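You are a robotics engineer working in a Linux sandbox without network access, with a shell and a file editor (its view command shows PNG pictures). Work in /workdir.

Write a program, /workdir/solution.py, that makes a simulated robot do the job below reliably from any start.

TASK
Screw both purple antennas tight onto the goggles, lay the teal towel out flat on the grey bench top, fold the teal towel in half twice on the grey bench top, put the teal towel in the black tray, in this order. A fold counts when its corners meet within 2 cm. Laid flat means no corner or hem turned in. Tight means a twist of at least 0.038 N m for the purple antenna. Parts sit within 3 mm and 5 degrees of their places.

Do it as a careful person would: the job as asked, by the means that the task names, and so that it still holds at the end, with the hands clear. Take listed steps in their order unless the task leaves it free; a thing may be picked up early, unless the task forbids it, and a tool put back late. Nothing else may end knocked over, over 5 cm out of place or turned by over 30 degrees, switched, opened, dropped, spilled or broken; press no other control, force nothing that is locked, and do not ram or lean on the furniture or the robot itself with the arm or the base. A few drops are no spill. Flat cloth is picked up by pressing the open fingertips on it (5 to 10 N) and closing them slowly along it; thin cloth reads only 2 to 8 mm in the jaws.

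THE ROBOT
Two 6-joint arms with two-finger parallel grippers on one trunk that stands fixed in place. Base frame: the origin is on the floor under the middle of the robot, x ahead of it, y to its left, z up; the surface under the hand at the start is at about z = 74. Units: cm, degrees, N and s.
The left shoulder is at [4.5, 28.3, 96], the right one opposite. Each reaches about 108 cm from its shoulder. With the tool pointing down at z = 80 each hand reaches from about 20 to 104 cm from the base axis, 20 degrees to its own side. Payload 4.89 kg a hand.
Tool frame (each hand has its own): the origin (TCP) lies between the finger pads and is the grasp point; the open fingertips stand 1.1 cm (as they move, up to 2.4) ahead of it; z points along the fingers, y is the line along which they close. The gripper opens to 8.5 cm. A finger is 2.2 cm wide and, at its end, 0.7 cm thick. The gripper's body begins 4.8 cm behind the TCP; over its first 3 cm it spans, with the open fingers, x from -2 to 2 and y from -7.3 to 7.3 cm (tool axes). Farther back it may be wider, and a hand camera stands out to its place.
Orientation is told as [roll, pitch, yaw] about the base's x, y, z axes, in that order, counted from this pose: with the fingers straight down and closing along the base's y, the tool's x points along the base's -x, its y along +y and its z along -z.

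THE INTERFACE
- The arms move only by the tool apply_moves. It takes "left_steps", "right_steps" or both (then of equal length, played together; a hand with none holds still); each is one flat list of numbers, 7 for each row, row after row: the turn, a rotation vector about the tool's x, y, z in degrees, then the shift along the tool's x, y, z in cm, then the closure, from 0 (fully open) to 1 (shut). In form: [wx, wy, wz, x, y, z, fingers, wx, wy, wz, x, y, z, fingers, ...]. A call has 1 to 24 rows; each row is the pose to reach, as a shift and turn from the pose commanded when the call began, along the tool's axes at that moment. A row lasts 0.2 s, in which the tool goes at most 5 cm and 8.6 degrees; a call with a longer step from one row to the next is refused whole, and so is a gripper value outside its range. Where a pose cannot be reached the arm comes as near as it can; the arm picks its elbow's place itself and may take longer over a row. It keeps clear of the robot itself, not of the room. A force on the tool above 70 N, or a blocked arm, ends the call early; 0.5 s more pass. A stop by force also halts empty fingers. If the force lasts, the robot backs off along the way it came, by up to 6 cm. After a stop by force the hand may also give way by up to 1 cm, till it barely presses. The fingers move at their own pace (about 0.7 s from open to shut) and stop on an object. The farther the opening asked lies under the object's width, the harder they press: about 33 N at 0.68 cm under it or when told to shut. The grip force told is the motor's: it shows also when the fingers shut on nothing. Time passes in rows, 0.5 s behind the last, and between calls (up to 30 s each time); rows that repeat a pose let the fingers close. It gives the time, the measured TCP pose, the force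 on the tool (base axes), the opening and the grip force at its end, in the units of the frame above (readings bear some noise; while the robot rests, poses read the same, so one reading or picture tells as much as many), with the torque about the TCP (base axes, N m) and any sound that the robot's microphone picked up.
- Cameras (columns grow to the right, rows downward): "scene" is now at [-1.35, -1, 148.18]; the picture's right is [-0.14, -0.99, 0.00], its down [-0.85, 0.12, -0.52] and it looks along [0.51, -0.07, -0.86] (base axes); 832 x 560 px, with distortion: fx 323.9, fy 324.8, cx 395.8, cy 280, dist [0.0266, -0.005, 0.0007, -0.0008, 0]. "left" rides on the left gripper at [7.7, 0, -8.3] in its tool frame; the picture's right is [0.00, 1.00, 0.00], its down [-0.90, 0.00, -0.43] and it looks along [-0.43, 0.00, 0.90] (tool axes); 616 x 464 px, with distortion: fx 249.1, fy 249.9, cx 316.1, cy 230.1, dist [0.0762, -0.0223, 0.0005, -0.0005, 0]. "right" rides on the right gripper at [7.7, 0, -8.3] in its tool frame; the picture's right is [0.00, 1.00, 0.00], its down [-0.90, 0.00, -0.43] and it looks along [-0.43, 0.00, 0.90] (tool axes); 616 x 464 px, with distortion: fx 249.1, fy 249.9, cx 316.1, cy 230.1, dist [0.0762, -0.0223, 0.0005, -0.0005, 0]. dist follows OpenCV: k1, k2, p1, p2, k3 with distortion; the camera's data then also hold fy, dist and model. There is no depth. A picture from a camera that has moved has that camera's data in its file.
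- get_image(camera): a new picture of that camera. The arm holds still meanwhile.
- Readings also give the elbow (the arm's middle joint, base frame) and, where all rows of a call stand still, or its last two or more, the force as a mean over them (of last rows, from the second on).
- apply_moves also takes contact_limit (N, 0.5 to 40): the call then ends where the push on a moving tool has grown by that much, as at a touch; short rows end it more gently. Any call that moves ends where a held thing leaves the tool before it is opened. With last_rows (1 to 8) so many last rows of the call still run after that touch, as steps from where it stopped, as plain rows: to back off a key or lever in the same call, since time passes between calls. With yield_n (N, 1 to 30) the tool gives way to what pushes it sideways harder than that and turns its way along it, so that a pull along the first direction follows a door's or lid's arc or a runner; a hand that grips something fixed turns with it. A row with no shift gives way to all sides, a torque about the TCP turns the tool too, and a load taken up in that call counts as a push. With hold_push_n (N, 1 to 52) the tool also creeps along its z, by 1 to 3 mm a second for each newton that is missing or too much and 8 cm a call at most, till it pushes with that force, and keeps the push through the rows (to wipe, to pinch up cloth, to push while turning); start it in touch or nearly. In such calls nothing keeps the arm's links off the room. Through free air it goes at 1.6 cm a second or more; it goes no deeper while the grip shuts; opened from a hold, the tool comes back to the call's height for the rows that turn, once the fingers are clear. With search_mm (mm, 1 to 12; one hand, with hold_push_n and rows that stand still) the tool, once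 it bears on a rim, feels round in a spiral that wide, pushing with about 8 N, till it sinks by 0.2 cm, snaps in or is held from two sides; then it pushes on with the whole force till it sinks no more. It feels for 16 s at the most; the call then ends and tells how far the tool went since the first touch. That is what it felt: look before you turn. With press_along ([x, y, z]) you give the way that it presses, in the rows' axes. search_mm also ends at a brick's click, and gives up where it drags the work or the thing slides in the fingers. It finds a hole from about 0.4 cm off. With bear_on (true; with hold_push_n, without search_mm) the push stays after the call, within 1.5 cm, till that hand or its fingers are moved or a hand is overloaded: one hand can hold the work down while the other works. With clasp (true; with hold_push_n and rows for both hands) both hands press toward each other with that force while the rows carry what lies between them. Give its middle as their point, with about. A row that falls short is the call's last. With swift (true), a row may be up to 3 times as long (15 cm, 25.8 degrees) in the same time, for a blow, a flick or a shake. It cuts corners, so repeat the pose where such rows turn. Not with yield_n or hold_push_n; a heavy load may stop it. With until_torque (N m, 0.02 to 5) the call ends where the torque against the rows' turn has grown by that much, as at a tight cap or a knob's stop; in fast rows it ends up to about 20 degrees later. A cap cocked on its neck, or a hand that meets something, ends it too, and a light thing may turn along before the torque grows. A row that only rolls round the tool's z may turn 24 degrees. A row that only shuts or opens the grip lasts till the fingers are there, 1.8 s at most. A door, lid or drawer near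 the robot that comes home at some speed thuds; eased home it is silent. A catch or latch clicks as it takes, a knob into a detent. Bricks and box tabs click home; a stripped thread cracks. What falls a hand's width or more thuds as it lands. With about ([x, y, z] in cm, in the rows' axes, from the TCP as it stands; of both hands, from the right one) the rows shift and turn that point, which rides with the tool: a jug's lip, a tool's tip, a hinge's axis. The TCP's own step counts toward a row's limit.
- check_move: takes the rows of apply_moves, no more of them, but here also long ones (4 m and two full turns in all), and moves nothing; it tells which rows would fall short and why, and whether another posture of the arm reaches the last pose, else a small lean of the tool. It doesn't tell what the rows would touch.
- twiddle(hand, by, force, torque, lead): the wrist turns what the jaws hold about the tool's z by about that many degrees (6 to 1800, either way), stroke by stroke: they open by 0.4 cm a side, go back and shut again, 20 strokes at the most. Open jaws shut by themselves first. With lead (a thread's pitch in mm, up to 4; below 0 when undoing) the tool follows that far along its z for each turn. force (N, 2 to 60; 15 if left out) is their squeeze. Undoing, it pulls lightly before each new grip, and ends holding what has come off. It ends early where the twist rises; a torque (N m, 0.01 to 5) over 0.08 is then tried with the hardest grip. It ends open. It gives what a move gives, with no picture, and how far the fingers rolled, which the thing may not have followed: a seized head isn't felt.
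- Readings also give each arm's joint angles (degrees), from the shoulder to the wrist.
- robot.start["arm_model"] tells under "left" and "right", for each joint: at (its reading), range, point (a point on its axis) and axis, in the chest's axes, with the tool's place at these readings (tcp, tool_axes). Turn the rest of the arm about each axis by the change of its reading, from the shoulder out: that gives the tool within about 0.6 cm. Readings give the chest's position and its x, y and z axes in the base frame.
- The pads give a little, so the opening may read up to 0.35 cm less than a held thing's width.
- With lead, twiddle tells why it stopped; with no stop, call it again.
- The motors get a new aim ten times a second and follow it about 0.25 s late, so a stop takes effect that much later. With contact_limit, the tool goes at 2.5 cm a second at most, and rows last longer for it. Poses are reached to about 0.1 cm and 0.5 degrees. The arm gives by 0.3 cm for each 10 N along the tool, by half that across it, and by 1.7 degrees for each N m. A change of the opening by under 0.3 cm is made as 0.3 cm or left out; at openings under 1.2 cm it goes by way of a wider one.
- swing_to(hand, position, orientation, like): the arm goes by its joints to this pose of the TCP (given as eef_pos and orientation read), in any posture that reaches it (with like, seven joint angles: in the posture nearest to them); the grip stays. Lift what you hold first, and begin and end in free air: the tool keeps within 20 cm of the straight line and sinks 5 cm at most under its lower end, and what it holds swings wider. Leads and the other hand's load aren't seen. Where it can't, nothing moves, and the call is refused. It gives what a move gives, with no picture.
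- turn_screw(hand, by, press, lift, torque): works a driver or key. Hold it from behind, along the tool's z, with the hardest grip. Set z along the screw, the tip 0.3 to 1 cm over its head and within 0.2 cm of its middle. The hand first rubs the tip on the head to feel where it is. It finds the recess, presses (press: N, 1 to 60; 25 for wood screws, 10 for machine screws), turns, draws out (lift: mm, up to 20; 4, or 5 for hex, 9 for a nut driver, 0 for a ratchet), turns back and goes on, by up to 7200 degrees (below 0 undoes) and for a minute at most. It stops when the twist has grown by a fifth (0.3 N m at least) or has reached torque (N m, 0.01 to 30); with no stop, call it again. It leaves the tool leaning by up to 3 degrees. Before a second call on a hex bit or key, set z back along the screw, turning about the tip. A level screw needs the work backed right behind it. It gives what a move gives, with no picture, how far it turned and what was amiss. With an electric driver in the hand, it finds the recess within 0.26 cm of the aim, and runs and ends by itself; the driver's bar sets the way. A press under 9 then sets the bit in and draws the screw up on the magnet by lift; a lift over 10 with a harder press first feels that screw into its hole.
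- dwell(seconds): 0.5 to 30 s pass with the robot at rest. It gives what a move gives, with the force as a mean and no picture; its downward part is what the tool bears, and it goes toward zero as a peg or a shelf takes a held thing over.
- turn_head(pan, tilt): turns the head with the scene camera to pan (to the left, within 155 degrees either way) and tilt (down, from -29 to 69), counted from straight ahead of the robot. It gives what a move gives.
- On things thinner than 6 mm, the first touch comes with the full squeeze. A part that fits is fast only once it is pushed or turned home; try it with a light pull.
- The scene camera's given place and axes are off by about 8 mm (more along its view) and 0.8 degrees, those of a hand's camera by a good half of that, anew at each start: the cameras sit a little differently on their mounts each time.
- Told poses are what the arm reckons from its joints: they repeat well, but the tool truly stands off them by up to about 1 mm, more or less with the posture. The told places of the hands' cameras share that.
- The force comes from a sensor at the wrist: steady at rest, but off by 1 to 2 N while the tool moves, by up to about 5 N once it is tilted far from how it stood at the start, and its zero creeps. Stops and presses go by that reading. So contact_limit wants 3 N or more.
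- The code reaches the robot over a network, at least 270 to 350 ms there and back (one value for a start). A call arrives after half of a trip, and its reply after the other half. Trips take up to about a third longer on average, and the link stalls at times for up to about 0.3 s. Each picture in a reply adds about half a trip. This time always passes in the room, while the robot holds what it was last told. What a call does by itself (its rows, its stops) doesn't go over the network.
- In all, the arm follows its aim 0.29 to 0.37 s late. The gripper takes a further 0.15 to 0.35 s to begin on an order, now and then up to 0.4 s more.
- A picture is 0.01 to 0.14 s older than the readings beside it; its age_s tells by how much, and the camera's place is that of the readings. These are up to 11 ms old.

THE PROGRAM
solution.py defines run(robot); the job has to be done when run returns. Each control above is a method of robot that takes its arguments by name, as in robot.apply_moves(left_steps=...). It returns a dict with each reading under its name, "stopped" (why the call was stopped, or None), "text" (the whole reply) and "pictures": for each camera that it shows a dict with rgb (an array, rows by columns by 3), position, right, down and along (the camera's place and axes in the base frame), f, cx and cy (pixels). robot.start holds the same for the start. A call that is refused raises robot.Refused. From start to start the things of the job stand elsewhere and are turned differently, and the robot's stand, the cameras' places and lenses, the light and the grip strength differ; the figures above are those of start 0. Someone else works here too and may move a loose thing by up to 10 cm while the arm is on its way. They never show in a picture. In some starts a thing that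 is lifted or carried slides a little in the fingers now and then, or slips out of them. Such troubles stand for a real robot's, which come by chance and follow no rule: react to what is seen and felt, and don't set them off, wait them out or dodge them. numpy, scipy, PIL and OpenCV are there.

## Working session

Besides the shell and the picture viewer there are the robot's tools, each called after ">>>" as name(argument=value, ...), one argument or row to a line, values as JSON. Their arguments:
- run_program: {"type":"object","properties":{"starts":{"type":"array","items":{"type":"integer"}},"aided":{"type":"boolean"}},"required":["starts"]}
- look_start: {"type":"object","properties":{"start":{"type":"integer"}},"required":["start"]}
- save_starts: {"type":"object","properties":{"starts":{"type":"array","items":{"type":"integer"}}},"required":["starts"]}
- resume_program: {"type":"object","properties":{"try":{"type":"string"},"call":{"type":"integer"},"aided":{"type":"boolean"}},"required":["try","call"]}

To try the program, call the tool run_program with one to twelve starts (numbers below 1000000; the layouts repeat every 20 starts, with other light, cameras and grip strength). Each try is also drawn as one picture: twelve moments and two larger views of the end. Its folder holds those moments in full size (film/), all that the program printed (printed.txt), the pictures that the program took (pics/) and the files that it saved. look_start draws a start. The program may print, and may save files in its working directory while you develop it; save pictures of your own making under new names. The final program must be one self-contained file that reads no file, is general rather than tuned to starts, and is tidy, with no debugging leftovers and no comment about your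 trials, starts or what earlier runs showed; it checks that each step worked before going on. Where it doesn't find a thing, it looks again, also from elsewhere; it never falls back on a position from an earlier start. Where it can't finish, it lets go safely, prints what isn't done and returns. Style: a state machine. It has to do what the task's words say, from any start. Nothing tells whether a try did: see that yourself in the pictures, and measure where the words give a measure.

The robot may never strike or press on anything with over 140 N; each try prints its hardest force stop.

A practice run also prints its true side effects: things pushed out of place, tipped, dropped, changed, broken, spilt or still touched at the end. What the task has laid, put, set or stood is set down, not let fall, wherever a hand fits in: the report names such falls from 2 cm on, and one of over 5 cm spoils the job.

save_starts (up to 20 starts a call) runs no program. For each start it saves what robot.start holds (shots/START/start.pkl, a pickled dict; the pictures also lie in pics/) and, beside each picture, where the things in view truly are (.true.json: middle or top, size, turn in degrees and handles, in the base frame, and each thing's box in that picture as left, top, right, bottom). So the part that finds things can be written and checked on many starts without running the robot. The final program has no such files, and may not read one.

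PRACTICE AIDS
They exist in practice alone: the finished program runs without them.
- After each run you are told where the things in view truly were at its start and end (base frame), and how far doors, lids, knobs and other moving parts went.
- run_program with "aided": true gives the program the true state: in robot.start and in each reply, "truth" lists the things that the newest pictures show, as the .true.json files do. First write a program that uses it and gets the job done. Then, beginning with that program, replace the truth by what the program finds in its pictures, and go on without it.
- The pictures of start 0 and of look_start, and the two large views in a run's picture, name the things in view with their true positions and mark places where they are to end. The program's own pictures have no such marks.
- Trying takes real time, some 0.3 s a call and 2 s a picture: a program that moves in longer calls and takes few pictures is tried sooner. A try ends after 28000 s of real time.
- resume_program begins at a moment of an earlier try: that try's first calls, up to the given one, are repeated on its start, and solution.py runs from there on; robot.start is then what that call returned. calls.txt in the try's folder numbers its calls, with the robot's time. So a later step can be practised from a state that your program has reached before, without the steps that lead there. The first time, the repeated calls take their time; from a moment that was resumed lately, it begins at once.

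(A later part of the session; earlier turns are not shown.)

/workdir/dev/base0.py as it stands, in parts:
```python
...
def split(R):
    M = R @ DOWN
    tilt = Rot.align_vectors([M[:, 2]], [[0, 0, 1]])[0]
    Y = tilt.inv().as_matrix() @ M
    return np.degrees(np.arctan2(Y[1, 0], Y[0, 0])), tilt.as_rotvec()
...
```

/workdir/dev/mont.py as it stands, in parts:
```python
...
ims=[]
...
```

```bash
cd /workdir; for d in runs/068_start1*; do echo "== $d"; grep -E '^(FOLD1|FOLD2|SGRIP|STOWED|END|POST|SETBACK)' $d/log.txt | cut -c1-170; done
```

```text
== runs/068_start100
FOLD1 Ln(-1.4 20.7 1.1) Lf(-1.5 20.9 0.3) Rn(0.8 -21.0 2.9) Rf(2.1 -22.8 0.7) m43.8 (0.51, 76.9)
FOLD2 C(-0.0 -0.6 0.3) D(-0.1 -0.7 0.9) B(-1.8 -1.7 0.7) A(-2.3 0.2 2.6) max 2.4 (0.27, 78.3) F 1.3
SGRIP C(-1.4 -0.3 2.7) D(-1.1 -0.1 3.5) B(-2.0 -0.3 2.8) A(-2.6 0.2 6.5) max 1.6 (0.22, 81.6) F 0.6
STOWED C(-1.0 0.6 0.6) D(-0.2 1.3 1.4) B(-1.0 1.0 1.8) A(-2.1 1.6 5.1) max 2.0 (0.21, 80.1) F 0.9
END C(-0.1 1.4 0.7) D(0.1 1.9 1.3) B(-0.7 1.0 1.4) A(-0.8 2.5 4.7) max 1.5 (0.23, 78.8) F 1.4
POST C(-0.4 1.1 0.7) D(-0.2 1.4 1.3) B(-0.9 0.5 1.6) A(-1.0 2.2 4.3) max 1.7 (0.24, 78.3) F 1.7
== runs/068_start101
FOLD1 Ln(-0.1 21.4 1.2) Lf(-0.3 21.0 0.3) Rn(0.2 -21.2 0.8) Rf(0.5 -22.7 0.3) m44.1 (0.53, 75.9)
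FOLD2 C(-0.4 -0.6 0.3) D(0.1 -0.2 0.8) B(0.8 -0.5 1.8) A(-0.4 0.0 2.8) max 1.3 (0.28, 78.0) F 1.2
SGRIP C(-0.5 0.6 2.8) D(-1.1 0.0 4.7) B(0.9 1.2 6.0) A(-1.4 1.0 7.4) max 2.4 (0.22, 82.4) F 1.3
STOWED C(-1.9 0.1 0.7) D(-2.0 -0.3 2.5) B(0.4 0.9 3.9) A(-1.9 1.2 5.9) max 2.6 (0.21, 81.3) F 0.9
END C(-1.5 0.5 0.7) D(-0.3 1.7 0.8) B(1.1 1.8 1.5) A(-0.2 2.4 3.4) max 2.9 (0.25, 78.4) F 1.0
POST C(-1.7 0.0 0.7) D(-0.7 1.1 0.8) B(0.7 1.1 1.2) A(-0.3 1.6 2.9) max 2.6 (0.25, 78.4) F 0.6
== runs/068_start102
FOLD1 Ln(1.6 21.4 1.5) Lf(1.5 21.1 0.3) Rn(-1.3 -21.4 1.0) Rf(-1.3 -22.6 0.7) m44.1 (0.52, 76.0)
FOLD2 C(-0.3 -0.4 0.3) D(0.1 -0.1 1.1) B(0.5 -0.2 1.7) A(-0.3 -0.1 2.3) max 0.9 (0.27, 77.2) F 1.2
SGRIP C(-0.5 0.4 2.7) D(-0.5 0.2 5.3) B(0.1 1.1 5.4) A(-1.2 0.4 6.8) max 1.4 (0.22, 82.0) F 0.5
STOWED C(-0.6 0.2 0.9) D(-0.8 -0.4 2.9) B(-0.2 0.5 3.2) A(-1.0 0.9 5.2) max 1.3 (0.21, 80.4) F 1.0
END C(0.2 1.8 0.7) D(0.6 1.3 2.0) B(1.3 1.9 3.0) A(0.2 1.7 3.6) max 1.1 (0.23, 79.3) F 1.0
POST C(0.2 2.0 0.7) D(0.6 1.4 1.8) B(1.4 2.2 2.8) A(0.1 1.5 3.3) max 1.5 (0.23, 78.9) F 0.8
== runs/068_start103
SETBACK the antenna is not in the fingers t 233.3 [42.04, 49.97, 103.95] [0.0, 0.0, 0.0] F [-0.7, -0.5, 0.0] w 8.53 gf 0.1  t 233.3 [63.74, -31.33, 76.5] [0.1, -0.1, 11.4
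FOLD1 Ln(-0.2 21.3 1.0) Lf(-0.4 21.0 0.3) Rn(0.5 -21.4 0.9) Rf(0.7 -22.6 0.3) m43.9 (0.53, 75.9)
FOLD2 C(-0.2 -0.5 0.3) D(0.0 -0.2 0.8) B(0.3 -0.5 1.9) A(-1.3 -0.3 2.6) max 1.6 (0.26, 77.5) F 1.3
SGRIP C(-0.7 0.5 3.6) D(-1.5 -0.2 4.6) B(-0.4 1.2 7.0) A(-1.7 0.5 6.7) max 1.8 (0.22, 81.6) F 0.3
STOWED C(-0.6 1.0 0.9) D(-1.0 0.1 2.8) B(-0.3 0.8 5.1) A(-1.9 1.2 5.4) max 1.6 (0.23, 80.1) F 0.7
END C(-1.9 -0.4 0.7) D(-1.0 0.4 1.5) B(-0.8 0.1 3.0) A(-1.7 0.1 3.6) max 1.2 (0.24, 78.6) F 1.0
POST C(-1.5 -0.1 0.7) D(-0.7 0.6 1.6) B(-0.4 0.4 3.2) A(-1.3 0.4 3.8) max 1.2 (0.25, 78.3) F 0.7
== runs/068_start104
SETBACK the antenna is not in the fingers t 40.4 [41.97, 49.96, 103.95] [0.0, -0.1, 0.0] F [0.2, 0.2, -0.3] w 8.52 gf 0.0  t 40.4 [68.63, -29.66, 76.55] [0.0, -0.2, -18.1
FOLD1 Ln(-1.5 20.5 1.1) Lf(-1.8 20.9 0.3) Rn(1.0 -21.1 2.7) Rf(2.3 -22.7 0.3) m43.8 (0.51, 76.9)
FOLD2 C(-0.1 -0.7 0.3) D(-0.4 -1.1 0.8) B(-1.1 -2.1 1.1) A(-1.8 0.9 2.4) max 3.1 (0.27, 78.4) F 1.3
SGRIP C(-1.1 -0.3 3.5) D(-0.7 0.1 5.0) B(-1.6 -1.1 5.5) A(-3.1 1.6 8.4) max 3.1 (0.21, 82.8) F 0.9
STOWED C(-0.2 0.8 1.7) D(0.4 1.4 3.3) B(-0.7 0.7 4.2) A(-20.0 6.0 2.9) max 20.9 (0.21, 79.7) F 1.4
END C(-0.9 -0.1 1.5) D(-0.3 0.3 2.7) B(-0.0 0.7 3.7) A(-20.3 5.9 3.0) max 21.0 (0.24, 79.7) F 0.6
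POST C(-0.9 -0.1 1.5) D(-0.1 0.5 2.7) B(-0.0 0.7 4.2) A(-20.3 5.9 3.0) max 21.0 (0.24, 79.7) F 1.3
SETBACK the fingers met something on their way down t 847.0 [65.68, 54.78, 78.28] [0.1, 0.2, 67.9] F [-0.1, -0.1, -0.9] w 0.17 gf 37.8 stopped in row 4 (right hand): the 
FOLD1 Ln(-0.3 21.3 1.0) Lf(-0.6 21.0 0.3) Rn(0.3 -21.1 1.6) Rf(0.6 -22.6 0.3) m43.9 (0.52, 75.9)
FOLD2 C(-0.1 -0.6 0.3) D(0.0 -0.2 0.8) B(0.4 -0.5 1.4) A(-1.3 -0.5 2.5) max 1.7 (0.27, 77.4) F 1.6
SGRIP C(-0.2 0.5 2.9) D(-1.1 -0.2 4.3) B(-0.7 0.4 6.7) A(-2.1 1.0 6.3) max 2.0 (0.22, 81.5) F 0.9
STOWED C(-0.3 0.8 0.9) D(-1.0 0.2 2.3) B(-1.2 0.0 4.4) A(-2.4 1.7 4.9) max 2.3 (0.21, 80.4) F 0.7
END C(0.4 1.7 0.7) D(0.2 2.4 1.7) B(0.5 2.4 3.1) A(-0.9 2.2 3.6) max 1.4 (0.24, 78.0) F 0.6
POST C(0.1 1.4 0.7) D(0.2 2.3 1.4) B(0.8 2.6 2.5) A(-0.9 2.0 3.2) max 1.8 (0.25, 77.9) F 0.9
== runs/068_start105
FOLD1 Ln(-0.9 21.3 0.9) Lf(-1.1 21.0 0.3) Rn(0.8 -21.3 1.6) Rf(1.2 -22.7 0.9) m44.1 (0.51, 76.1)
FOLD2 C(-0.2 -0.5 0.3) D(0.1 -0.3 0.8) B(-0.4 -0.6 1.2) A(-2.1 -0.2 2.2) max 2.1 (0.27, 77.2) F 1.6
SGRIP C(-0.2 0.7 3.3) D(-1.1 -0.2 5.0) B(-1.2 0.0 5.8) A(-2.1 1.4 6.9) max 2.1 (0.22, 82.4) F 0.9
STOWED C(0.1 0.8 1.2) D(-1.2 -0.0 3.5) B(-1.0 0.3 4.3) A(-2.6 2.0 5.9) max 3.0 (0.21, 81.0) F 0.5
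END C(1.0 2.3 1.2) D(1.0 2.5 2.0) B(0.8 2.2 2.8) A(-0.8 2.9 4.0) max 1.9 (0.23, 79.8) F 0.7
POST C(0.9 1.7 0.7) D(1.1 2.6 1.1) B(1.0 2.2 2.0) A(-0.4 3.0 3.1) max 1.8 (0.23, 79.4) F 0.6
== runs/068_start106
SETBACK the antenna is not in the fingers t 41.6 [41.98, 49.97, 103.99] [-0.1, 0.0, 0.1] F [0.7, 0.9, 0.2] w 8.53 gf 0.1  t 41.6 [56.34, -18.22, 76.37] [0.1, 0.0, -120.2]
FOLD1 Ln(0.5 21.5 0.7) Lf(0.3 21.0 0.3) Rn(-0.4 -21.0 1.9) Rf(-0.0 -22.5 0.9) m44.0 (0.51, 76.2)
FOLD2 C(-0.2 -0.3 0.3) D(0.3 -0.0 0.7) B(0.7 -0.0 1.1) A(-1.3 0.2 2.2) max 2.0 (0.28, 77.0) F 1.0
SGRIP C(-0.6 0.2 3.7) D(-1.0 0.6 5.5) B(0.2 1.0 5.5) A(-1.7 1.3 7.1) max 1.9 (0.22, 81.7) F 1.1
STOWED C(-0.1 0.5 1.7) D(-0.3 0.5 3.0) B(0.0 0.6 4.0) A(-2.2 1.5 5.3) max 2.4 (0.21, 80.0) F 1.0
END C(-0.4 0.2 1.3) D(-0.6 0.7 2.2) B(-0.2 0.8 2.6) A(-1.4 1.2 4.6) max 1.4 (0.23, 79.2) F 1.2
POST C(0.3 1.1 1.1) D(0.1 1.5 1.8) B(0.4 1.6 2.3) A(-0.8 1.8 4.2) max 1.3 (0.24, 78.5) F 0.6
== runs/068_start107
FOLD1 Ln(-0.8 21.5 2.9) Lf(0.5 20.8 0.3) Rn(-1.4 -19.8 0.8) Rf(-0.6 -22.6 0.7) m44.1 (0.5, 76.9)
FOLD1 Ln(-0.1 21.3 1.1) Lf(-0.7 20.8 0.3) Rn(0.3 -21.3 1.8) Rf(0.7 -22.8 0.7) m44.1 (0.51, 76.1)
FOLD2 C(-0.5 -0.8 0.3) D(-0.2 -0.4 0.6) B(0.2 -0.8 1.1) A(-1.2 0.4 2.7) max 1.8 (0.27, 78.0) F 1.4
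SGRIP C(-0.2 0.3 2.9) D(-0.7 -0.3 4.1) B(-0.2 -0.5 5.7) A(-1.7 0.9 7.0) max 2.1 (0.22, 82.1) F 0.6
STOWED C(-0.7 0.0 0.7) D(-0.7 -0.2 2.3) B(-0.2 -0.5 3.7) A(-1.7 1.5 5.7) max 2.5 (0.23, 80.9) F 0.8
END C(-0.9 -0.1 0.7) D(0.7 2.5 0.7) B(1.7 2.2 2.6) A(0.3 2.6 3.9) max 3.5 (0.26, 78.7) F 0.7
POST C(-0.7 0.2 0.7) D(0.7 2.5 1.0) B(1.4 2.4 1.3) A(0.2 2.2 3.6) max 3.0 (0.26, 78.5) F 0.9
== runs/068_start108
SETBACK the antenna has slid in the fingers t 118.6 [41.97, 49.99, 104.0] [0.0, 0.0, 0.0] F [0.2, -0.4, 0.8] w 8.51 gf 0.0  t 118.6 [47.34, -19.93, 89.22] [-0.1, -0.1, 17
SETBACK a move was stopped: the arm fell short t 124.3 [41.98, 49.99, 103.99] [0.0, 0.0, 0.0] F [-0.4, 0.1, 1.1] w 8.51 gf 0.2  t 124.3 [73.16, -28.68, 89.48] [-0.1, 0.0,
SETBACK the antenna has slid in the fingers t 352.6 [41.97, 49.98, 104.0] [0.0, 0.0, 0.0] F [0.2, 0.2, 1.2] w 8.51 gf 0.2  t 352.6 [47.31, -9.03, 89.27] [0.0, -0.1, -171.
SETBACK a move was stopped: the arm fell short t 358.1 [41.97, 49.99, 104.0] [0.0, 0.0, 0.0] F [0.1, -0.2, 1.2] w 8.51 gf 0.0  t 358.1 [66.19, -14.33, 89.5] [0.0, 0.0, -1
SETBACK a move was stopped: the arm fell short t 362.2 [41.98, 49.99, 104.0] [0.0, 0.0, 0.0] F [-0.2, 0.5, 1.1] w 8.51 gf 0.0  t 362.2 [69.05, -15.07, 89.38] [0.5, -0.1, 
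SETBACK a move was stopped: the arm fell short t 366.4 [41.96, 49.98, 104.0] [0.0, 0.0, 0.0] F [-0.2, 0.2, 1.2] w 8.51 gf 0.2  t 366.4 [71.38, -15.73, 89.57] [0.5, -0.1, 
FOLD1 Ln(1.0 21.3 1.5) Lf(0.9 21.1 0.4) Rn(-1.1 -21.4 1.0) Rf(-0.8 -22.6 0.8) m43.9 (0.52, 76.0)
FOLD2 C(-0.0 -0.2 0.5) D(-0.4 -0.4 1.0) B(2.8 0.3 0.3) A(-1.3 0.1 2.3) max 4.1 (0.28, 77.2) F 2.0
FOLD1 Ln(-0.7 21.3 0.7) Lf(-1.4 20.8 0.3) Rn(1.5 -21.5 1.1) Rf(1.4 -22.8 0.3) m44.1 (0.52, 76.0)
FOLD2 C(-0.2 -0.5 0.3) D(0.3 0.2 0.6) B(0.5 -0.2 2.0) A(-0.2 -0.1 2.4) max 0.8 (0.27, 77.4) F 0.9
SGRIP C(-0.5 1.3 2.7) D(-0.2 0.4 3.9) B(1.0 1.4 5.5) A(-0.9 0.7 6.8) max 2.0 (0.21, 82.4) F 1.9
STOWED C(-0.8 0.4 1.1) D(-0.3 -0.1 2.4) B(-0.1 0.1 4.4) A(-1.9 0.1 5.5) max 1.8 (0.21, 81.4) F 1.7
END C(-0.1 0.8 0.7) D(0.6 1.3 0.7) B(1.5 1.8 2.3) A(0.2 1.2 3.9) max 1.9 (0.26, 78.8) F 1.0
POST C(-0.5 0.2 0.7) D(0.1 0.6 0.7) B(1.2 1.3 1.4) A(0.0 0.6 3.0) max 2.0 (0.25, 78.0) F 1.1
== runs/068_start109
SETBACK a move was stopped: stopped in row 11 (right hand): the held thing left the tool; the commanded pose is now the measured one t 45.6 [42.01, 49.99, 104.02] [0.0, 0
FOLD1 Ln(1.2 21.3 1.6) Lf(1.0 21.1 0.5) Rn(-0.8 -21.2 1.4) Rf(-0.6 -22.7 0.6) m44.0 (0.52, 76.1)
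FOLD2 C(-0.3 -0.6 0.4) D(-0.0 -0.3 1.5) B(0.2 -0.4 2.1) A(-1.0 0.3 2.6) max 1.3 (0.27, 77.3) F 1.2
SGRIP C(-0.6 0.7 3.3) D(-1.2 -0.0 4.2) B(-0.4 0.7 5.0) A(-1.6 0.3 7.9) max 1.3 (0.21, 82.2) F 1.2
STOWED C(-0.6 0.6 2.0) D(-1.0 0.4 3.1) B(-0.5 0.6 3.6) A(-1.5 0.9 6.9) max 1.0 (0.21, 81.0) F 1.1
END C(-0.0 1.8 0.7) D(0.4 2.0 2.7) B(1.2 2.4 4.2) A(-0.3 1.5 5.4) max 1.7 (0.25, 79.5) F 1.1
POST C(0.1 1.9 0.7) D(0.2 1.9 2.6) B(1.1 2.2 4.0) A(-0.1 1.6 5.2) max 1.3 (0.24, 79.4) F 1.2
== runs/068_start110
FOLD1 Ln(0.0 21.0 1.7) Lf(-0.4 20.9 0.3) Rn(0.3 -21.4 1.0) Rf(0.6 -22.7 0.8) m43.7 (0.52, 76.0)
FOLD2 C(0.0 -0.4 0.3) D(0.1 -0.0 1.5) B(0.2 -0.2 2.1) A(-1.0 0.5 2.5) max 1.4 (0.27, 77.3) F 0.8
SGRIP C(-0.7 0.3 4.0) D(-0.5 0.4 5.2) B(-0.4 0.6 5.7) A(-1.7 0.5 7.6) max 1.3 (0.21, 82.3) F 0.5
STOWED C(-0.8 0.3 2.5) D(-0.3 0.6 3.2) B(-0.6 0.4 4.2) A(-1.7 0.7 6.4) max 1.4 (0.21, 80.7) F 0.7
END C(0.4 2.2 0.7) D(0.8 2.1 2.0) B(0.9 1.9 2.6) A(0.2 1.8 3.4) max 0.7 (0.24, 78.5) F 0.8
POST C(0.3 2.0 0.7) D(0.5 1.7 1.8) B(0.6 1.7 2.5) A(-0.0 1.5 3.6) max 0.6 (0.24, 78.5) F 0.4
== runs/068_start111
SETBACK the antenna has slid in the fingers t 111.9 [41.98, 49.95, 103.95] [0.0, 0.0, 0.0] F [-0.1, 0.0, 0.0] w 8.51 gf 0.1  t 111.9 [40.06, -27.65, 89.24] [0.2, -0.2, 16
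FOLD1 Ln(-4.0 18.8 0.9) Lf(-3.8 19.6 0.5) Rn(1.9 -21.3 2.5) Rf(2.3 -22.5 0.3) m42.5 (0.51, 76.5)
FOLD2 C(-0.3 -0.6 0.3) D(-0.4 -0.6 0.9) B(-0.1 -1.1 1.3) A(-2.3 -0.3 3.3) max 2.3 (0.27, 77.5) F 1.2
SGRIP C(-0.5 -0.2 2.8) D(-1.1 -0.3 4.9) B(-0.9 -0.2 5.6) A(-2.5 1.1 7.1) max 2.3 (0.21, 82.1) F 1.2
STOWED C(-1.9 0.1 0.6) D(-0.8 0.7 2.9) B(-1.2 0.4 3.8) A(-2.8 2.2 5.7) max 2.5 (0.21, 80.8) F 1.2
END C(-0.3 1.9 1.7) D(0.3 2.7 3.1) B(0.4 2.6 3.7) A(-1.9 2.3 5.0) max 2.3 (0.22, 80.1) F 1.2
POST C(-0.2 2.0 1.7) D(0.2 2.7 3.0) B(0.3 2.6 3.6) A(-1.9 2.2 4.8) max 2.2 (0.23, 80.1) F 1.4
```

```bash
cd /workdir; cat src/d_cloth.py; cat src/f_antenna.py
```

```text
# ---------------------------------------------------------------- seeing the towel

class Corner:
    """A tip of the towel's outline, with the way into the cloth."""

    def __init__(self, tip, inward, angle=90.0):
        self.tip, self.inward, self.angle = np.array(tip, float), unit(inward), angle


class Towel:
    """What one picture shows of the towel as it lies at a height."""

    SPACING = 0.1

    def __init__(self, view, z):
        self.view, self.z = view, z
        paint = cv2.morphologyEx(view.paint("teal").astype(np.uint8), cv2.MORPH_CLOSE, np.ones((3, 3), np.uint8))
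        paint = cv2.GaussianBlur(cv2.morphologyEx(paint, cv2.MORPH_OPEN, np.ones((3, 3), np.uint8)) * 255, (0, 0), 0.9)
        fine = cv2.resize(paint, None, fx=3, fy=3, interpolation=cv2.INTER_LINEAR) > 175
        contours = cv2.findContours(fine.astype(np.uint8), cv2.RETR_EXTERNAL, cv2.CHAIN_APPROX_NONE)[0]
        contours = [c for c in contours if cv2.contourArea(c) > 2000]
        if not contours:
            raise Setback("the towel is not in view")
        pixels = (max(contours, key=cv2.contourArea)[:, 0] - 1.0) / 3
        self.whole = bool(np.all(pixels > 2) and np.all(pixels < np.array(paint.shape[::-1]) - 3))
        ring = view.on_plane(pixels, z)
        self.area = cv2.contourArea(ring.astype(np.float32), oriented=True)
        if self.area < 0:
            ring, self.area = ring[::-1], -self.area
        ring = ndimage.gaussian_filter1d(ring, 2.0, axis=0, mode="wrap")
        arc = np.concatenate([[0], np.cumsum(np.minimum(np.linalg.norm(np.diff(ring, axis=0), axis=1), 2.0))])
        even = np.arange(0, arc[-1], self.SPACING)
        self.ring = np.column_stack([np.interp(even, arc, ring[:, 0]), np.interp(even, arc, ring[:, 1])])
        self.middle = (self.ring.min(axis=0) + self.ring.max(axis=0)) / 2

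    @classmethod
    def seen(cls, view, z):
        """The towel in this view, or None."""
        try:
            return cls(view, z)
        except Setback:
            return None

    def distance(self, points):
        """How far points lie from the outline."""
        return spatial.cKDTree(self.ring).query(points)[0]

    def corners(self, chord=4.0):
        """The outline's outward corners."""
        count = int(chord / self.SPACING)
        ahead, behind = np.roll(self.ring, -count, axis=0) - self.ring, np.roll(self.ring, count, axis=0) - self.ring
        first = np.degrees(np.arctan2(ahead[:, 1], ahead[:, 0]))
        angle = (np.degrees(np.arctan2(behind[:, 1], behind[:, 0])) - first) % 360
        sharpest = angle == ndimage.minimum_filter1d(angle, 2 * count + 1, mode="wrap")
        return [Corner(self.ring[k], heading(first[k] + angle[k] / 2), angle[k])
                for k in np.flatnonzero(sharpest & (angle < 135))]

    def corner_near(self, expected, within=3.0):
        """The tip that points the same way as an expected corner and lies near it."""
        offsets = self.ring - expected.tip
        near = offsets[np.linalg.norm(offsets, axis=1) < within + 3.0]
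        if len(near) > 20:
            across = heading(azimuth(expected.inward) + 90)
            depth = near @ expected.inward
            cap = near[depth < depth.min() + 1.2] @ across
            tip = expected.tip + depth.min() * expected.inward + (cap.min() + cap.max()) / 2 * across
            if norm(tip - expected.tip) < within and np.ptp(cap) < 7.0:
                return Corner(tip, expected.inward, expected.angle)
        raise Setback("a corner of the towel is not where it was")

    def frame(self):
        """The corners, anticlockwise, of the four straight sides that fit the outline best."""
        box = cv2.boxPoints(cv2.minAreaRect(self.ring.astype(np.float32))).astype(float)
        if cv2.contourArea(box.astype(np.float32), oriented=True) < 0:
            box = box[::-1]
        lines = []
        for start, end in zip(box, np.roll(box, -1, axis=0)):
            along, inward = unit(end - start), heading(azimuth(end - start) + 90)
            run, depth = (self.ring - start) @ along / norm(end - start), (self.ring - start) @ inward
            side = (run > 0.15) & (run < 0.85) & (depth < 4.0)
            slope, gap = np.polyfit(run[side], depth[side], 1) if side.sum() > 20 else (0.0, 0.0)
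            lines.append((start + gap * inward, end - start + slope * inward))
        return np.array([p + u * np.linalg.solve(np.column_stack([u, -v]), q - p)[0]
                         for (p, u), (q, v) in zip(lines[-1:] + lines[:-1], lines)])

    def stray(self, frame):
        """How far the outline strays from a frame at the worst."""
        border = frame.astype(np.float32)
        return max(abs(cv2.pointPolygonTest(border, tuple(map(float, p)), True)) for p in self.ring[::5])

    def shade(self, places):
        """How much darker the cloth is at these places than around them."""
        brightness = np.log(self.view.light)
        return sample(ndimage.gaussian_filter(brightness, 4.0) - brightness, self.view.project(raised(places, self.z)))

    def hem_shows(self, start, end):
        """The share of a line along which a hem shows, as the outline or as a shadow on cloth below."""
        line = start + np.linspace(0.1, 0.9, 40)[:, None] * (end - start)
        strip = line[:, None] + np.linspace(-2.8, 2.8, 29)[:, None] * heading(azimuth(end - start) + 90)
        inside = self.distance(strip) > 0.8
        return float(np.mean(((self.shade(strip) * inside).max(axis=1) > 0.03) | (self.distance(line) < 1.6)))

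    def creased(self, frame, margin=2.2):
        """The area within a frame, away from its sides, that the shadows of hems and creases cover."""
        first, second = frame[1] - frame[0], frame[3] - frame[0]
        a, b = np.meshgrid(*(np.arange(margin, norm(side) - margin, 0.25) / norm(side) for side in (first, second)))
        places = frame[0] + a[..., None] * first + b[..., None] * second
        places += (a * b)[..., None] * (frame[2] - frame[1] - second)
        return float(np.sum(self.shade(places) > 0.04)) * 0.25 ** 2

    def lies_as(self, short, long, slack, stray, cut):
        """Whether the outline is that of a rectangle of this size, none of whose corners is cut short."""
        frame = self.frame()
        return bool(np.all(np.abs(np.sort(sides_of(frame)) - (short, short, long, long)) < slack)
                    and self.stray(frame) < stray and self.distance(frame).max() < cut)

    def lies_flat(self):
        return (self.lies_as(TOWEL_SHORT, TOWEL_LONG - 1.0, 3.0, 2.8, 1.8) and self.area > 0.93 * TOWEL_SHORT * TOWEL_LONG
                and self.creased(self.frame()) < 4.0)

    def lies_halved(self):
        return self.lies_as(TOWEL_SHORT / 2 + 0.5, TOWEL_LONG, 2.0, 1.4, 1.7)

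    def lies_quartered(self, leeway=0.0):
        return self.lies_as(TOWEL_SHORT / 2 + 0.5, TOWEL_LONG / 2 + 0.3, 2.1 + 2 * leeway, 1.2 + leeway, 1.5 + leeway)

    def soundest_hem(self):
        """Of a nearly open towel, the corners of the long side that is least cut short."""
        frame = self.frame()
        corners = [corner_of(frame, k) for k in range(4)]
        for corner in corners:
            corner.tip = self.ring[np.argmin(self.ring @ corner.inward)]
        gaps = np.maximum(self.distance(frame), 1.3)
        k = min(range(4), key=lambda k: max(gaps[k], gaps[(k + 1) % 4])
                + 0.5 * abs(norm(corners[k].tip - corners[(k + 1) % 4].tip) - TOWEL_LONG))
        return corners[k], corners[(k + 1) % 4]

    def long_hems(self):
        """Pairs of corners that a long hem joins, the cloth to the left of the way from first to second."""
        corners, hems = self.corners(), []
        for first, second in itertools.permutations(corners, 2):
            way = azimuth(second.tip - first.tip)
            leans = wrap(azimuth(first.inward) - way), wrap(way + 180 - azimuth(second.inward))
            fits = abs(norm(second.tip - first.tip) - TOWEL_LONG) < 3.5 and all(-5 < lean < 75 for lean in leans)
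            if fits and any(c.angle > 75 and abs(lean - c.angle / 2) < 14 for c, lean in zip((first, second), leans)):
                hems.append((self.hem_shows(first.tip, second.tip), first, second))
        return sorted(hems, key=lambda hem: -hem[0])

    def hem_to_lay_by(self, trust_folds):
        """The corners of a long hem by which the towel can be laid flat, or None."""
        if self.area > 0.85 * TOWEL_SHORT * TOWEL_LONG:
            return self.soundest_hem()
        hems = [hem for hem in self.long_hems() if hem[0] > 0.6 and trust_folds]
        return max(hems, key=lambda hem: hem[0] - 0.01 * (abs(hem[1].angle - 90) + abs(hem[2].angle - 90)))[1:] if hems else None


def sides_of(frame):
    return np.linalg.norm(np.roll(frame, -1, axis=0) - frame, axis=1)


def corner_of(frame, k):
    return Corner(frame[k % 4], unit(frame[(k + 1) % 4] - frame[k % 4]) + unit(frame[(k - 1) % 4] - frame[k % 4]))


def right_end(frame, length):
    """The index of the frame's corner that begins its right-hand end, an end between sides of this length."""
    ends = [k for k in range(4) if abs(sides_of(frame)[k - 1] - length) < 3.5]
    return min(ends, key=lambda k: frame[k, 1] + frame[(k + 1) % 4, 1])


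# ---------------------------------------------------------------- handling the antennas

class Antenna:
    """A loose antenna: the middles of its cap and of its nut, and the views that showed them."""

    def __init__(self, cap, nut, views):
        self.cap, self.nut, self.views = cap, nut, views
        self.axis = unit(cap - nut)
        self.bearing = azimuth(self.axis)
        self.slope = float(np.degrees(np.arcsin(self.axis[2])))

    def clutter(self, z):
        """The places round it that neither view shows as bare bench."""
        places = grid(self.cap[:2], 8.0, 0.1).reshape(-1, 2)
        bare = np.any([view.look_up(view.clutter(), places, z + 0.3) < 0.5 for view in self.views], axis=0)
        along, across = ((places - self.cap[:2]) @ heading(self.bearing + angle) for angle in (0.0, 90.0))
        own = (along < 1.45) & (along > -norm((self.cap - self.nut)[:2]) - 1.15) & (np.abs(across) < 1.15)
        return places[~bare & ~own]

    def grips(self, z):
        """Ways to take it from above as (place, yaw, opening), those that leave the fingers most room first."""
        way, aside = heading(self.bearing), heading(self.bearing + 90.0)
        choices = [(self.cap[:2] + slide * way + shift * aside, self.bearing + skew, 3.1,
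                    0.3 * abs(slide) + 0.6 * abs(shift) + 0.012 * abs(skew))
                   for slide in (0.0, 0.4, -0.4, 0.8) for shift in (0.0, 0.35, -0.35) for skew in (0, 15, -15, 30, -30)]
        if abs(self.slope) < 15.0:
            choices += [(self.cap[:2] - 1.3 * way + shift * aside, self.bearing + 90.0, ANTENNA_LENGTH + 1.4, 0.45 + 0.6 * abs(shift))
                        for shift in (0.0, 0.35, -0.35)]
        clutter = self.clutter(z)

        def merit(choice):
            place, yaw, opening, cost = choice
            beyond = np.abs((clutter - place) @ np.array([heading(yaw), heading(yaw + 90.0)]).T) - (PAD_HALF_WIDTH, opening / 2 + 0.8)
            gaps = np.linalg.norm(np.maximum(beyond, 0.0), axis=1)
            return gaps.min(initial=0.8) - min(0.01 * np.sum(gaps == 0), 2.0) - cost

        return [choice[:3] for choice in sorted(choices, key=merit, reverse=True)]


class AntennaWork:
    """Brings an antenna to a free spot, stands it on its nut, takes it from above and screws it onto a stud."""

    LAID_BEARING = 90.0
    CARRY = 10.5
    GRIP_OVER_FOOT = 5.0

    def __init__(self, arms, site):
        self.arms, self.site, self.spot = arms, site, site.free_spot()

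    def lift(self, height):
        aim = self.arms.aim[RIGHT]
        self.arms.move({RIGHT: aim.but(at(aim.position, max(aim.position[2], self.site.z + height)))})

    def look_twice(self, place, height, opening, wrist_turns):
        """Two views from opposite sides; the errors of the camera's mount cancel between them."""
        arms, views = self.arms, []
        for wrist_turn in wrist_turns:
            position = at(place, self.site.z + height)
            arms.move({RIGHT: arms.upright(RIGHT, position, arms.facing(RIGHT, position) + wrist_turn, opening)})
            views.append(arms.view(RIGHT))
        return views

    def examine(self, place, attempt=0):
        """The loose antenna at about this place, or None."""
        arms, z = self.arms, self.site.z
        first = 90.0 + (0.0, 60.0, -60.0)[attempt % 3]
        turns = sorted((first, first - 180.0), key=lambda t: abs(t - arms.wrist_turn(RIGHT, arms.aim[RIGHT].position, arms.yaw(RIGHT))))
        views = self.look_twice(place, 13.0, JAW_MAX, turns)
        caps = [cap for cap in sightings(views, "purple") if norm(cap[:2] - place) < 4.0 and -1.0 < cap[2] - z < 7.0]
        if not caps:
            return None
        cap = min(caps, key=lambda cap: norm(cap[:2] - place) + 0.3 * abs(cap[2] - z))
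        nuts = sightings(views, "gold")
        if cap[2] - z > 2.6 and any(norm((nut - cap)[:2]) < 0.7 for nut in nuts):
            log("EXAM stands", cap.round(2), ants(arms))  # dev
            return Antenna(at(cap, z + CAP_OVER_FOOT), at(cap, z + CAP_OVER_FOOT - CAP_TO_NUT), views)
        nut = min(nuts, key=lambda nut: abs(norm(nut - cap) - CAP_TO_NUT), default=None)
        log("EXAM", cap.round(2), None if nut is None else nut.round(2), ants(arms))  # dev
        if nut is None or abs(norm(nut - cap) - CAP_TO_NUT) > 1.0:
            return None
        low = min(cap[2] - CAP_WIDTH / 2, nut[2] - 0.65)
        settle = (z - low) * UP if low < z + 1.2 else 0.0
        return Antenna(cap + settle, nut + settle, views)

    def close_on(self, *widths):
        """Shut the jaws gently and make sure that they hold something of one of these widths."""
        self.arms.jaws({RIGHT: min(widths[0], self.arms.aim[RIGHT].opening) - 0.7}, rows=4)
        self.arms.jaws({RIGHT: 0.0})
        log("  closed", brief(self.arms, RIGHT))  # dev
        self.confirm(*widths)

    def confirm(self, *widths):
        if not any(-0.45 < self.arms.width(RIGHT) - width < 0.5 for width in widths):
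            raise Setback("the antenna is not in the fingers")

    def set_down(self, pose, opening):
        """Lower what is held till it meets the bench, at about this pose, and let go."""
        arms = self.arms
        arms.move({RIGHT: [pose.but(at(pose.position, arms.aim[RIGHT].position[2])), pose.but(shift=1.0 * UP)]}, step=3.5)
        held = arms.holds(RIGHT)
        if not arms.touch(RIGHT, 2.0) or not held:
            raise Setback("the antenna was not set down")
        log("  set down %.2f" % (arms.measured(RIGHT).position[2] - pose.position[2]), brief(arms, RIGHT))  # dev
        arms.jaws({RIGHT: arms.width(RIGHT)})
        arms.jaws({RIGHT: opening}, rows=6)
        self.lift(13.0)

    def fetch(self, antenna, attempt):
        """Take a lying antenna from above and lay it down at the free spot, turned for the next grip."""
        arms, z = self.arms, self.site.z
        grips = antenna.grips(z)
        place, yaw, opening = grips[(0, 0, 6, 15, 30)[attempt % 5]]
        endwise = opening > ANTENNA_LENGTH
        turning = wrap(self.LAID_BEARING - antenna.bearing if endwise else self.LAID_BEARING - yaw)
        yaw, turning = min(((yaw + flip, turning - share * turning) for flip in (0.0, 180.0) for share in (0.0, 0.5)),
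                           key=lambda choice: max(abs(arms.wrist_turn(RIGHT, place, choice[0])),
                                                  abs(arms.wrist_turn(RIGHT, self.spot, sum(choice))), 160.0))
        axes = arms.upright(RIGHT, at(place, z + 3.0), yaw, opening).axes
        tips = at(place, max(antenna.cap[2] - CAP_WIDTH / 2, z) + 0.25)
        grip = Pose(tips - tip_length(opening - 1.4) * axes[:, 2] + PAD_HALF_WIDTH * abs(axes[2, 0]) * UP
                    + opening / 2 * abs(axes[2, 1]) * UP, axes, opening)
        log("FETCH", (place - antenna.cap[:2]).round(1), "skew %.0f open %.1f slope %.0f" % (wrap(yaw - antenna.bearing, 180), opening, antenna.slope))  # dev
        arms.move({RIGHT: [grip.but(grip.position - run * axes[:, 2]) for run in (10.0, 6.0)]})
        if arms.play(arms.paths({RIGHT: grip}, 0.5), contact_limit=4.0):
            if arms.measured(RIGHT).position[2] > grip.position[2] + 0.6:
                raise Setback("the fingers met something beside the antenna")
            arms.move({RIGHT: arms.aim[RIGHT].but(shift=0.15 * UP)})
        width = ANTENNA_LENGTH if endwise else CAP_WIDTH
        self.close_on(width)
        grip = arms.aim[RIGHT]
        self.lift(self.CARRY + TIP_SHUT)
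        self.confirm(width)
        level = turn(np.cross(UP, antenna.axis), antenna.slope * (abs(antenna.slope) > 15.0))
        swing = turn(UP, turning) @ level
        self.set_down(Pose(at(self.spot, z + CAP_WIDTH / 2) + swing @ (grip.position - antenna.cap), swing @ grip.axes, 0.0),
                      width + 1.8)

    def ready_to_stand(self, antenna):
        return (norm(antenna.cap[:2] - self.spot) < 3.5 and abs(antenna.slope) < 15.0
                and abs(wrap(antenna.bearing - self.LAID_BEARING)) < 30.0)

    def stand(self, antenna):
        """Take the cap with the fingers slanting toward the nut, turn the antenna upright and stand it on the spot."""
        arms, z = self.arms, self.site.z
        axes = attitude(antenna.bearing, 45.0, antenna.bearing + 180.0)
        grip = Pose(at(antenna.cap, z + 0.25) - axes @ (-PAD_HALF_WIDTH, 0.0, TIP_SHUT), axes, 3.6)
        arms.move({RIGHT: [grip.but(shift=9.0 * UP), grip.but(shift=2.0 * UP)]})
        if arms.play(arms.paths({RIGHT: grip}, 0.5), contact_limit=4.0):
            arms.move({RIGHT: arms.aim[RIGHT].but(shift=0.2 * UP)})
        self.close_on(CAP_WIDTH)
        grip = arms.measured(RIGHT, 0.0)
        swing = turn(np.cross(at(heading(antenna.bearing), 0.0), UP), 90.0 - LYING_SLOPE)
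        upright = Pose(at(self.spot, z + CAP_OVER_FOOT) + swing @ (grip.position - at(antenna.cap, z + CAP_WIDTH / 2)),
                       swing @ grip.axes, 0.0)
        arms.move({RIGHT: [grip.but(shift=4.0 * UP), upright.but(shift=3.0 * UP)]})
        self.confirm(CAP_WIDTH)
        self.set_down(upright, 4.4)

    def seen_in_hand(self, view):
        """How far ahead of the TCP the held antenna shows the lower rims of its cap and of its nut."""
        pose, found = self.arms.measured(RIGHT), []
        for paint, runs, radius in (("purple", np.arange(0.5, 3.8, 0.02), CAP_WIDTH / 2), ("gold", np.arange(3.0, 6.3, 0.02), 0.65)):
            line = pose.position + radius * pose.axes[:, 0] + runs[:, None] * pose.axes[:, 2]
            painted = runs[sample(view.paint(paint).astype(np.float32), view.project(line)) > 0.5]
            if len(painted) < 10:
                raise Setback("the antenna cannot be seen in the hand")
            found.append(painted.max())
        return np.array(found)

    def take_upright(self, antenna):
        """Take a standing antenna from above; returns where its foot is in the tool frame."""
        arms = self.arms
        foot = antenna.cap - CAP_OVER_FOOT * UP
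        grip = Pose(foot + self.GRIP_OVER_FOOT * UP, attitude(arms.yaw(RIGHT)), 3.4)
        arms.move({RIGHT: grip.but(shift=3.5 * UP)})
        if arms.play(arms.paths({RIGHT: grip}, 0.5), contact_limit=4.0):
            raise Setback("the fingers met the standing antenna")
        self.centre(np.array([0.0, 0.0, self.GRIP_OVER_FOOT]), foot)
        self.close_on(CAP_WIDTH)
        pose = arms.measured(RIGHT)
        return pose.axes.T @ (foot - pose.position) * (1.0, 0.0, 1.0)

    def centre(self, point, place):
        """Bring a point of the tool frame right over a place."""
        arms = self.arms
        for _ in range(3):
            pose = arms.measured(RIGHT)
            off = place[:2] - (pose.position + pose.axes @ point)[:2]
            if norm(off) < 0.04:
                return
            arms.move({RIGHT: arms.aim[RIGHT].but(shift=at(off, 0.0))})

    def locate_stud(self, rims):
        """The exact place of a bare stud; rims is how the held antenna showed at first."""
        site = self.site
        self.lift(self.CARRY + self.GRIP_OVER_FOOT)
        for attempt in range(3):
            if attempt:
                site.goggles = site.search("the goggles", lambda view: find_goggles(view, site.z), site.goggles.middle, 26.0)
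            for stud in site.goggles.bare[:1]:
                views = self.look_twice(stud, STUD_TOP + self.GRIP_OVER_FOOT + 5.0, 0.0, (-15.0, 165.0))
                self.confirm(CAP_WIDTH)
                log("  rims", rims.round(2), self.seen_in_hand(views[-1]).round(2))  # dev
                if np.any(np.abs(self.seen_in_hand(views[-1]) - rims) > (0.25, 0.5)):
                    raise Setback("the antenna has slid in the fingers")
                for point in sightings(views, "gold"):
                    if norm(point[:2] - stud) < 2.5 and abs(point[2] - site.z - STUD_TOP + 0.5) < 1.2:
                        log("STUD", point.round(2), true_studs(self.arms))  # dev
                        return point[:2]
        raise Setback("no bare stud can be seen")

    def seat(self, stud, foot, rims):
        """Set the held antenna's nut over a stud; foot is its end in the tool frame."""
        arms, top = self.arms, self.site.z + STUD_TOP
        axes = attitude(arms.yaw(RIGHT))
        arms.move({RIGHT: Pose(at(stud, top + 0.7) - axes @ foot, axes, 0.0)}, step=2.0)
        self.centre(foot, stud)
        arms.touch(RIGHT, 1.8)
        for feeling in ({}, {"search_mm": 3.0}):
            arms.play({RIGHT: [arms.aim[RIGHT]] * 8}, hold_push_n=5.0, **feeling)
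            slid = self.seen_in_hand(arms.view(RIGHT))[0] - rims[0]
            sunk = top - (arms.measured(RIGHT).position[2] - foot[2] - slid)
            log("SEAT sunk %.2f slid %.2f" % (sunk, slid), brief(arms, RIGHT), ants(arms))  # dev
            if 0.3 < sunk < 0.95:
                return
        self.unscrew()
        raise Setback("the nut did not go over the stud")

    def locate_seated(self, stud):
        """The antenna that stands on the stud at about this place."""
        height = self.site.z + SEATED_FOOT + CAP_OVER_FOOT
        views = self.look_twice(stud, SEATED_FOOT + 13.0, JAW_MAX, (-15.0, 165.0))
        for cap in sightings(views, "purple"):
            if norm(cap[:2] - stud) < 2.5 and abs(cap[2] - height) < 1.5:
                return Antenna(at(cap, height), at(cap, height - CAP_TO_NUT), views)
        raise Setback("no antenna stands on the stud")

    # Screwing.

    def twist(self):
        return self.arms.reading["right_torque"][2]

    def roll(self, angles, **options):
        """Turn the held antenna in, bearing down so that the goggles stay put; returns why that ended early."""
        aim = self.arms.aim[RIGHT]
        rows = [aim.but(axes=aim.axes @ turn(UP, angle)) for angle in angles]
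        return self.arms.play({RIGHT: rows}, hold_push_n=4.0, **options)

    def tighten(self, idle):
        """Turn on in small steps till the twist stands well over the idle reading; returns whether it did."""
        twists = [0.0]
        for _ in range(5):
            self.roll((2.5, 5.0, 5.0, 5.0, 5.0))
            twists.append(self.twist() - idle)
            if np.mean(twists[-2:]) > TIGHT_TWIST:
                log("TIGHT", np.round(twists, 3), ants(self.arms))  # dev
                return True
        log("NOT TIGHT", np.round(twists, 3), ants(self.arms))  # dev
        return False

    def screw(self):
        """Run the seated antenna down in long strokes and tighten it."""
        arms, idle = self.arms, []
        for _ in range(3):
            arms.rest()
            idle.append(self.twist())
        for _ in range(7):
            tight = self.roll(np.linspace(12.0, 288.0, 24), until_torque=0.04) and self.tighten(np.mean(idle))
            log("  stroke", brief(arms, RIGHT)[:110], arms.reading["right_torque"], ants(arms))  # dev
            arms.jaws({RIGHT: 3.0})
            if tight:
                self.lift(STUD_TOP + self.CARRY)
                return
            idle.append(self.twist())
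            aim = arms.aim[RIGHT]
            back = arms.wrist_turn(RIGHT, aim.position, arms.yaw(RIGHT)) - 165.0
            arms.move({RIGHT: aim.but(axes=aim.axes @ turn(UP, back))})
            idle.append(self.twist())
            self.close_on(CAP_WIDTH)
            idle.append(self.twist())
        self.unscrew()
        raise Setback("the antenna does not come tight")

    def unscrew(self):
        """Undo whatever thread has caught, so that the antenna can be lifted without the goggles."""
        self.arms.note(self.arms.robot.twiddle(hand=RIGHT, by=-1400.0, lead=-THREAD_LEAD_MM), [RIGHT])

    def let_go(self):
        """Put what the hand may hold down at the free spot, and rise with open jaws."""
        arms, z = self.arms, self.site.z
        if arms.holds(RIGHT):
            self.lift(self.CARRY + self.GRIP_OVER_FOOT)
            arms.move({RIGHT: [arms.aim[RIGHT].but(at(self.spot, z + height)) for height in (self.CARRY + self.GRIP_OVER_FOOT, 7.0)]})
            arms.touch(RIGHT, 5.0)
        arms.jaws({RIGHT: min(arms.width(RIGHT) + 1.5, JAW_MAX)}, rows=4)
        self.lift(14.0)
```

```bash
cd /workdir; cat dev/mont.py; for s in 101 107 109 110 111 105; do ls runs/068_start$s/pics/*.png | tail -7 | tr '\n' ' '; echo; done
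```

```text
import cv2,glob,numpy as np,sys,os
# usage: mont.py out cols scale files...
out,cols,sc=sys.argv[1],int(sys.argv[2]),float(sys.argv[3])
ims=[]
for f in sys.argv[4:]:
    im=cv2.imread(f); im=cv2.resize(im,(int(616*sc),int(464*sc)),interpolation=cv2.INTER_AREA)
    cv2.putText(im,(f.split("_start")[-1].split("/")[0]+":" if "_start" in f else "")+os.path.basename(f)[:-4],(3,14),0,0.5,(0,255,255),1); ims.append(im)
while len(ims)%cols: ims.append(ims[0]*0)
cv2.imwrite(out,np.vstack([np.hstack(ims[i:i+cols]) for i in range(0,len(ims),cols)]))
runs/068_start101/pics/322_left.png runs/068_start101/pics/324_left.png runs/068_start101/pics/326_left.png runs/068_start101/pics/329_right.png runs/068_start101/pics/332_right.png runs/068_start101/pics/354_right.png runs/068_start101/pics/355_right.png 
runs/068_start107/pics/442_left.png runs/068_start107/pics/444_left.png runs/068_start107/pics/446_left.png runs/068_start107/pics/450_right.png runs/068_start107/pics/453_right.png runs/068_start107/pics/474_right.png runs/068_start107/pics/475_right.png 
runs/068_start109/pics/327_left.png runs/068_start109/pics/329_left.png runs/068_start109/pics/331_left.png runs/068_start109/pics/334_right.png runs/068_start109/pics/337_right.png runs/068_start109/pics/359_right.png runs/068_start109/pics/360_right.png 
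runs/068_start110/pics/302_left.png runs/068_start110/pics/304_left.png runs/068_start110/pics/307_left.png runs/068_start110/pics/310_right.png runs/068_start110/pics/313_right.png runs/068_start110/pics/335_right.png runs/068_start110/pics/336_right.png 
runs/068_start111/pics/388_left.png runs/068_start111/pics/390_left.png runs/068_start111/pics/393_left.png runs/068_start111/pics/396_right.png runs/068_start111/pics/399_right.png runs/068_start111/pics/420_right.png runs/068_start111/pics/421_right.png 
runs/068_start105/pics/376_left.png runs/068_start105/pics/378_left.png runs/068_start105/pics/381_left.png runs/068_start105/pics/384_right.png runs/068_start105/pics/387_right.png runs/068_start105/pics/408_right.png runs/068_start105/pics/409_right.png 
```

View /workdir/runs/068_start109/film.png

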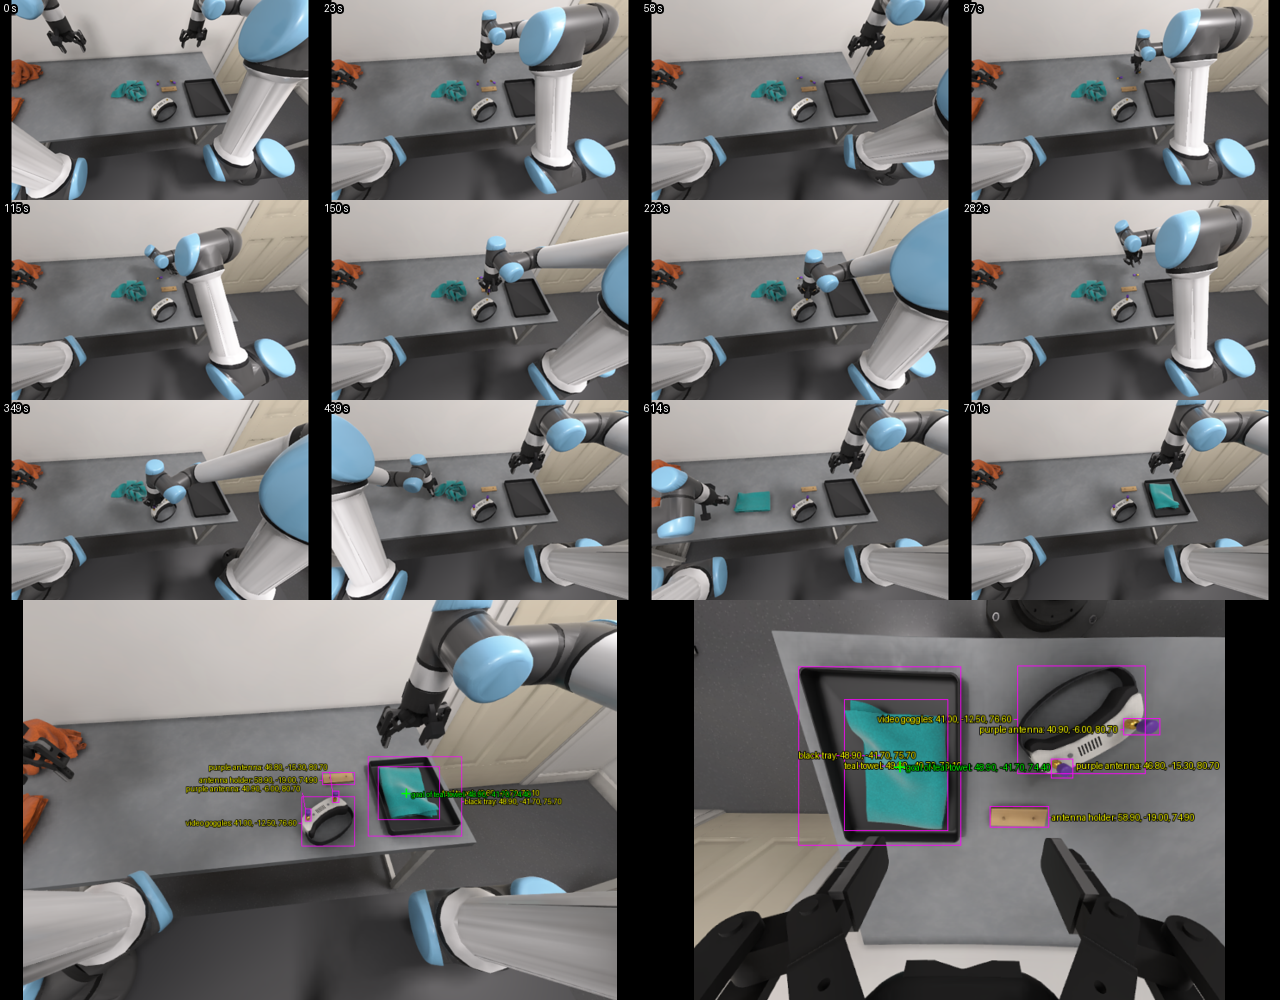

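```bash
cd /workdir; cat > dev/crop.py <<'E'
import cv2,sys,numpy as np,os
# crop.py out cols size files... : crop round the teal blob
out,cols,size=sys.argv[1],int(sys.argv[2]),int(sys.argv[3]); ims=[]
for f in sys.argv[4:]:
    im=cv2.imread(f); b,g,r=[im[...,k].astype(int) for k in range(3)]
    m=((g-r>25)&(b-r>15)).astype(np.uint8); n,l,st,c=cv2.connectedComponentsWithStats(m); k=1+np.argmax(st[1:,4]); x,y,w,h=st[k,:4]; s=max(w,h)//2+12; cx,cy=x+w//2,y+h//2
    im=cv2.copyMakeBorder(im,400,400,400,400,0)[cy+400-s:cy+400+s,cx+400-s:cx+400+s]; im=cv2.resize(im,(size,size),interpolation=cv2.INTER_CUBIC)
    cv2.putText(im,f.split("_start")[-1].split("/")[0]+":"+os.path.basename(f)[:-4],(3,14),0,0.5,(0,255,255),1); ims.append(im)
while len(ims)%cols: ims.append(ims[0]*0)
cv2.imwrite(out,np.vstack([np.hstack(ims[i:i+cols]) for i in range(0,len(ims),cols)]))
E
python3 dev/crop.py v/a.png 4 380 $(for s in 100 101 102 103 104 105 106 107 108 109 110 111; do ls runs/068_start$s/pics/*.png | tail -1; done)
python3 dev/mont.py v/b.png 3 0.85 $(for s in 100 101 105 106 110 111; do ls runs/068_start$s/pics/*.png | tail -7 | head -1; done)
```

```text
(no output)
```

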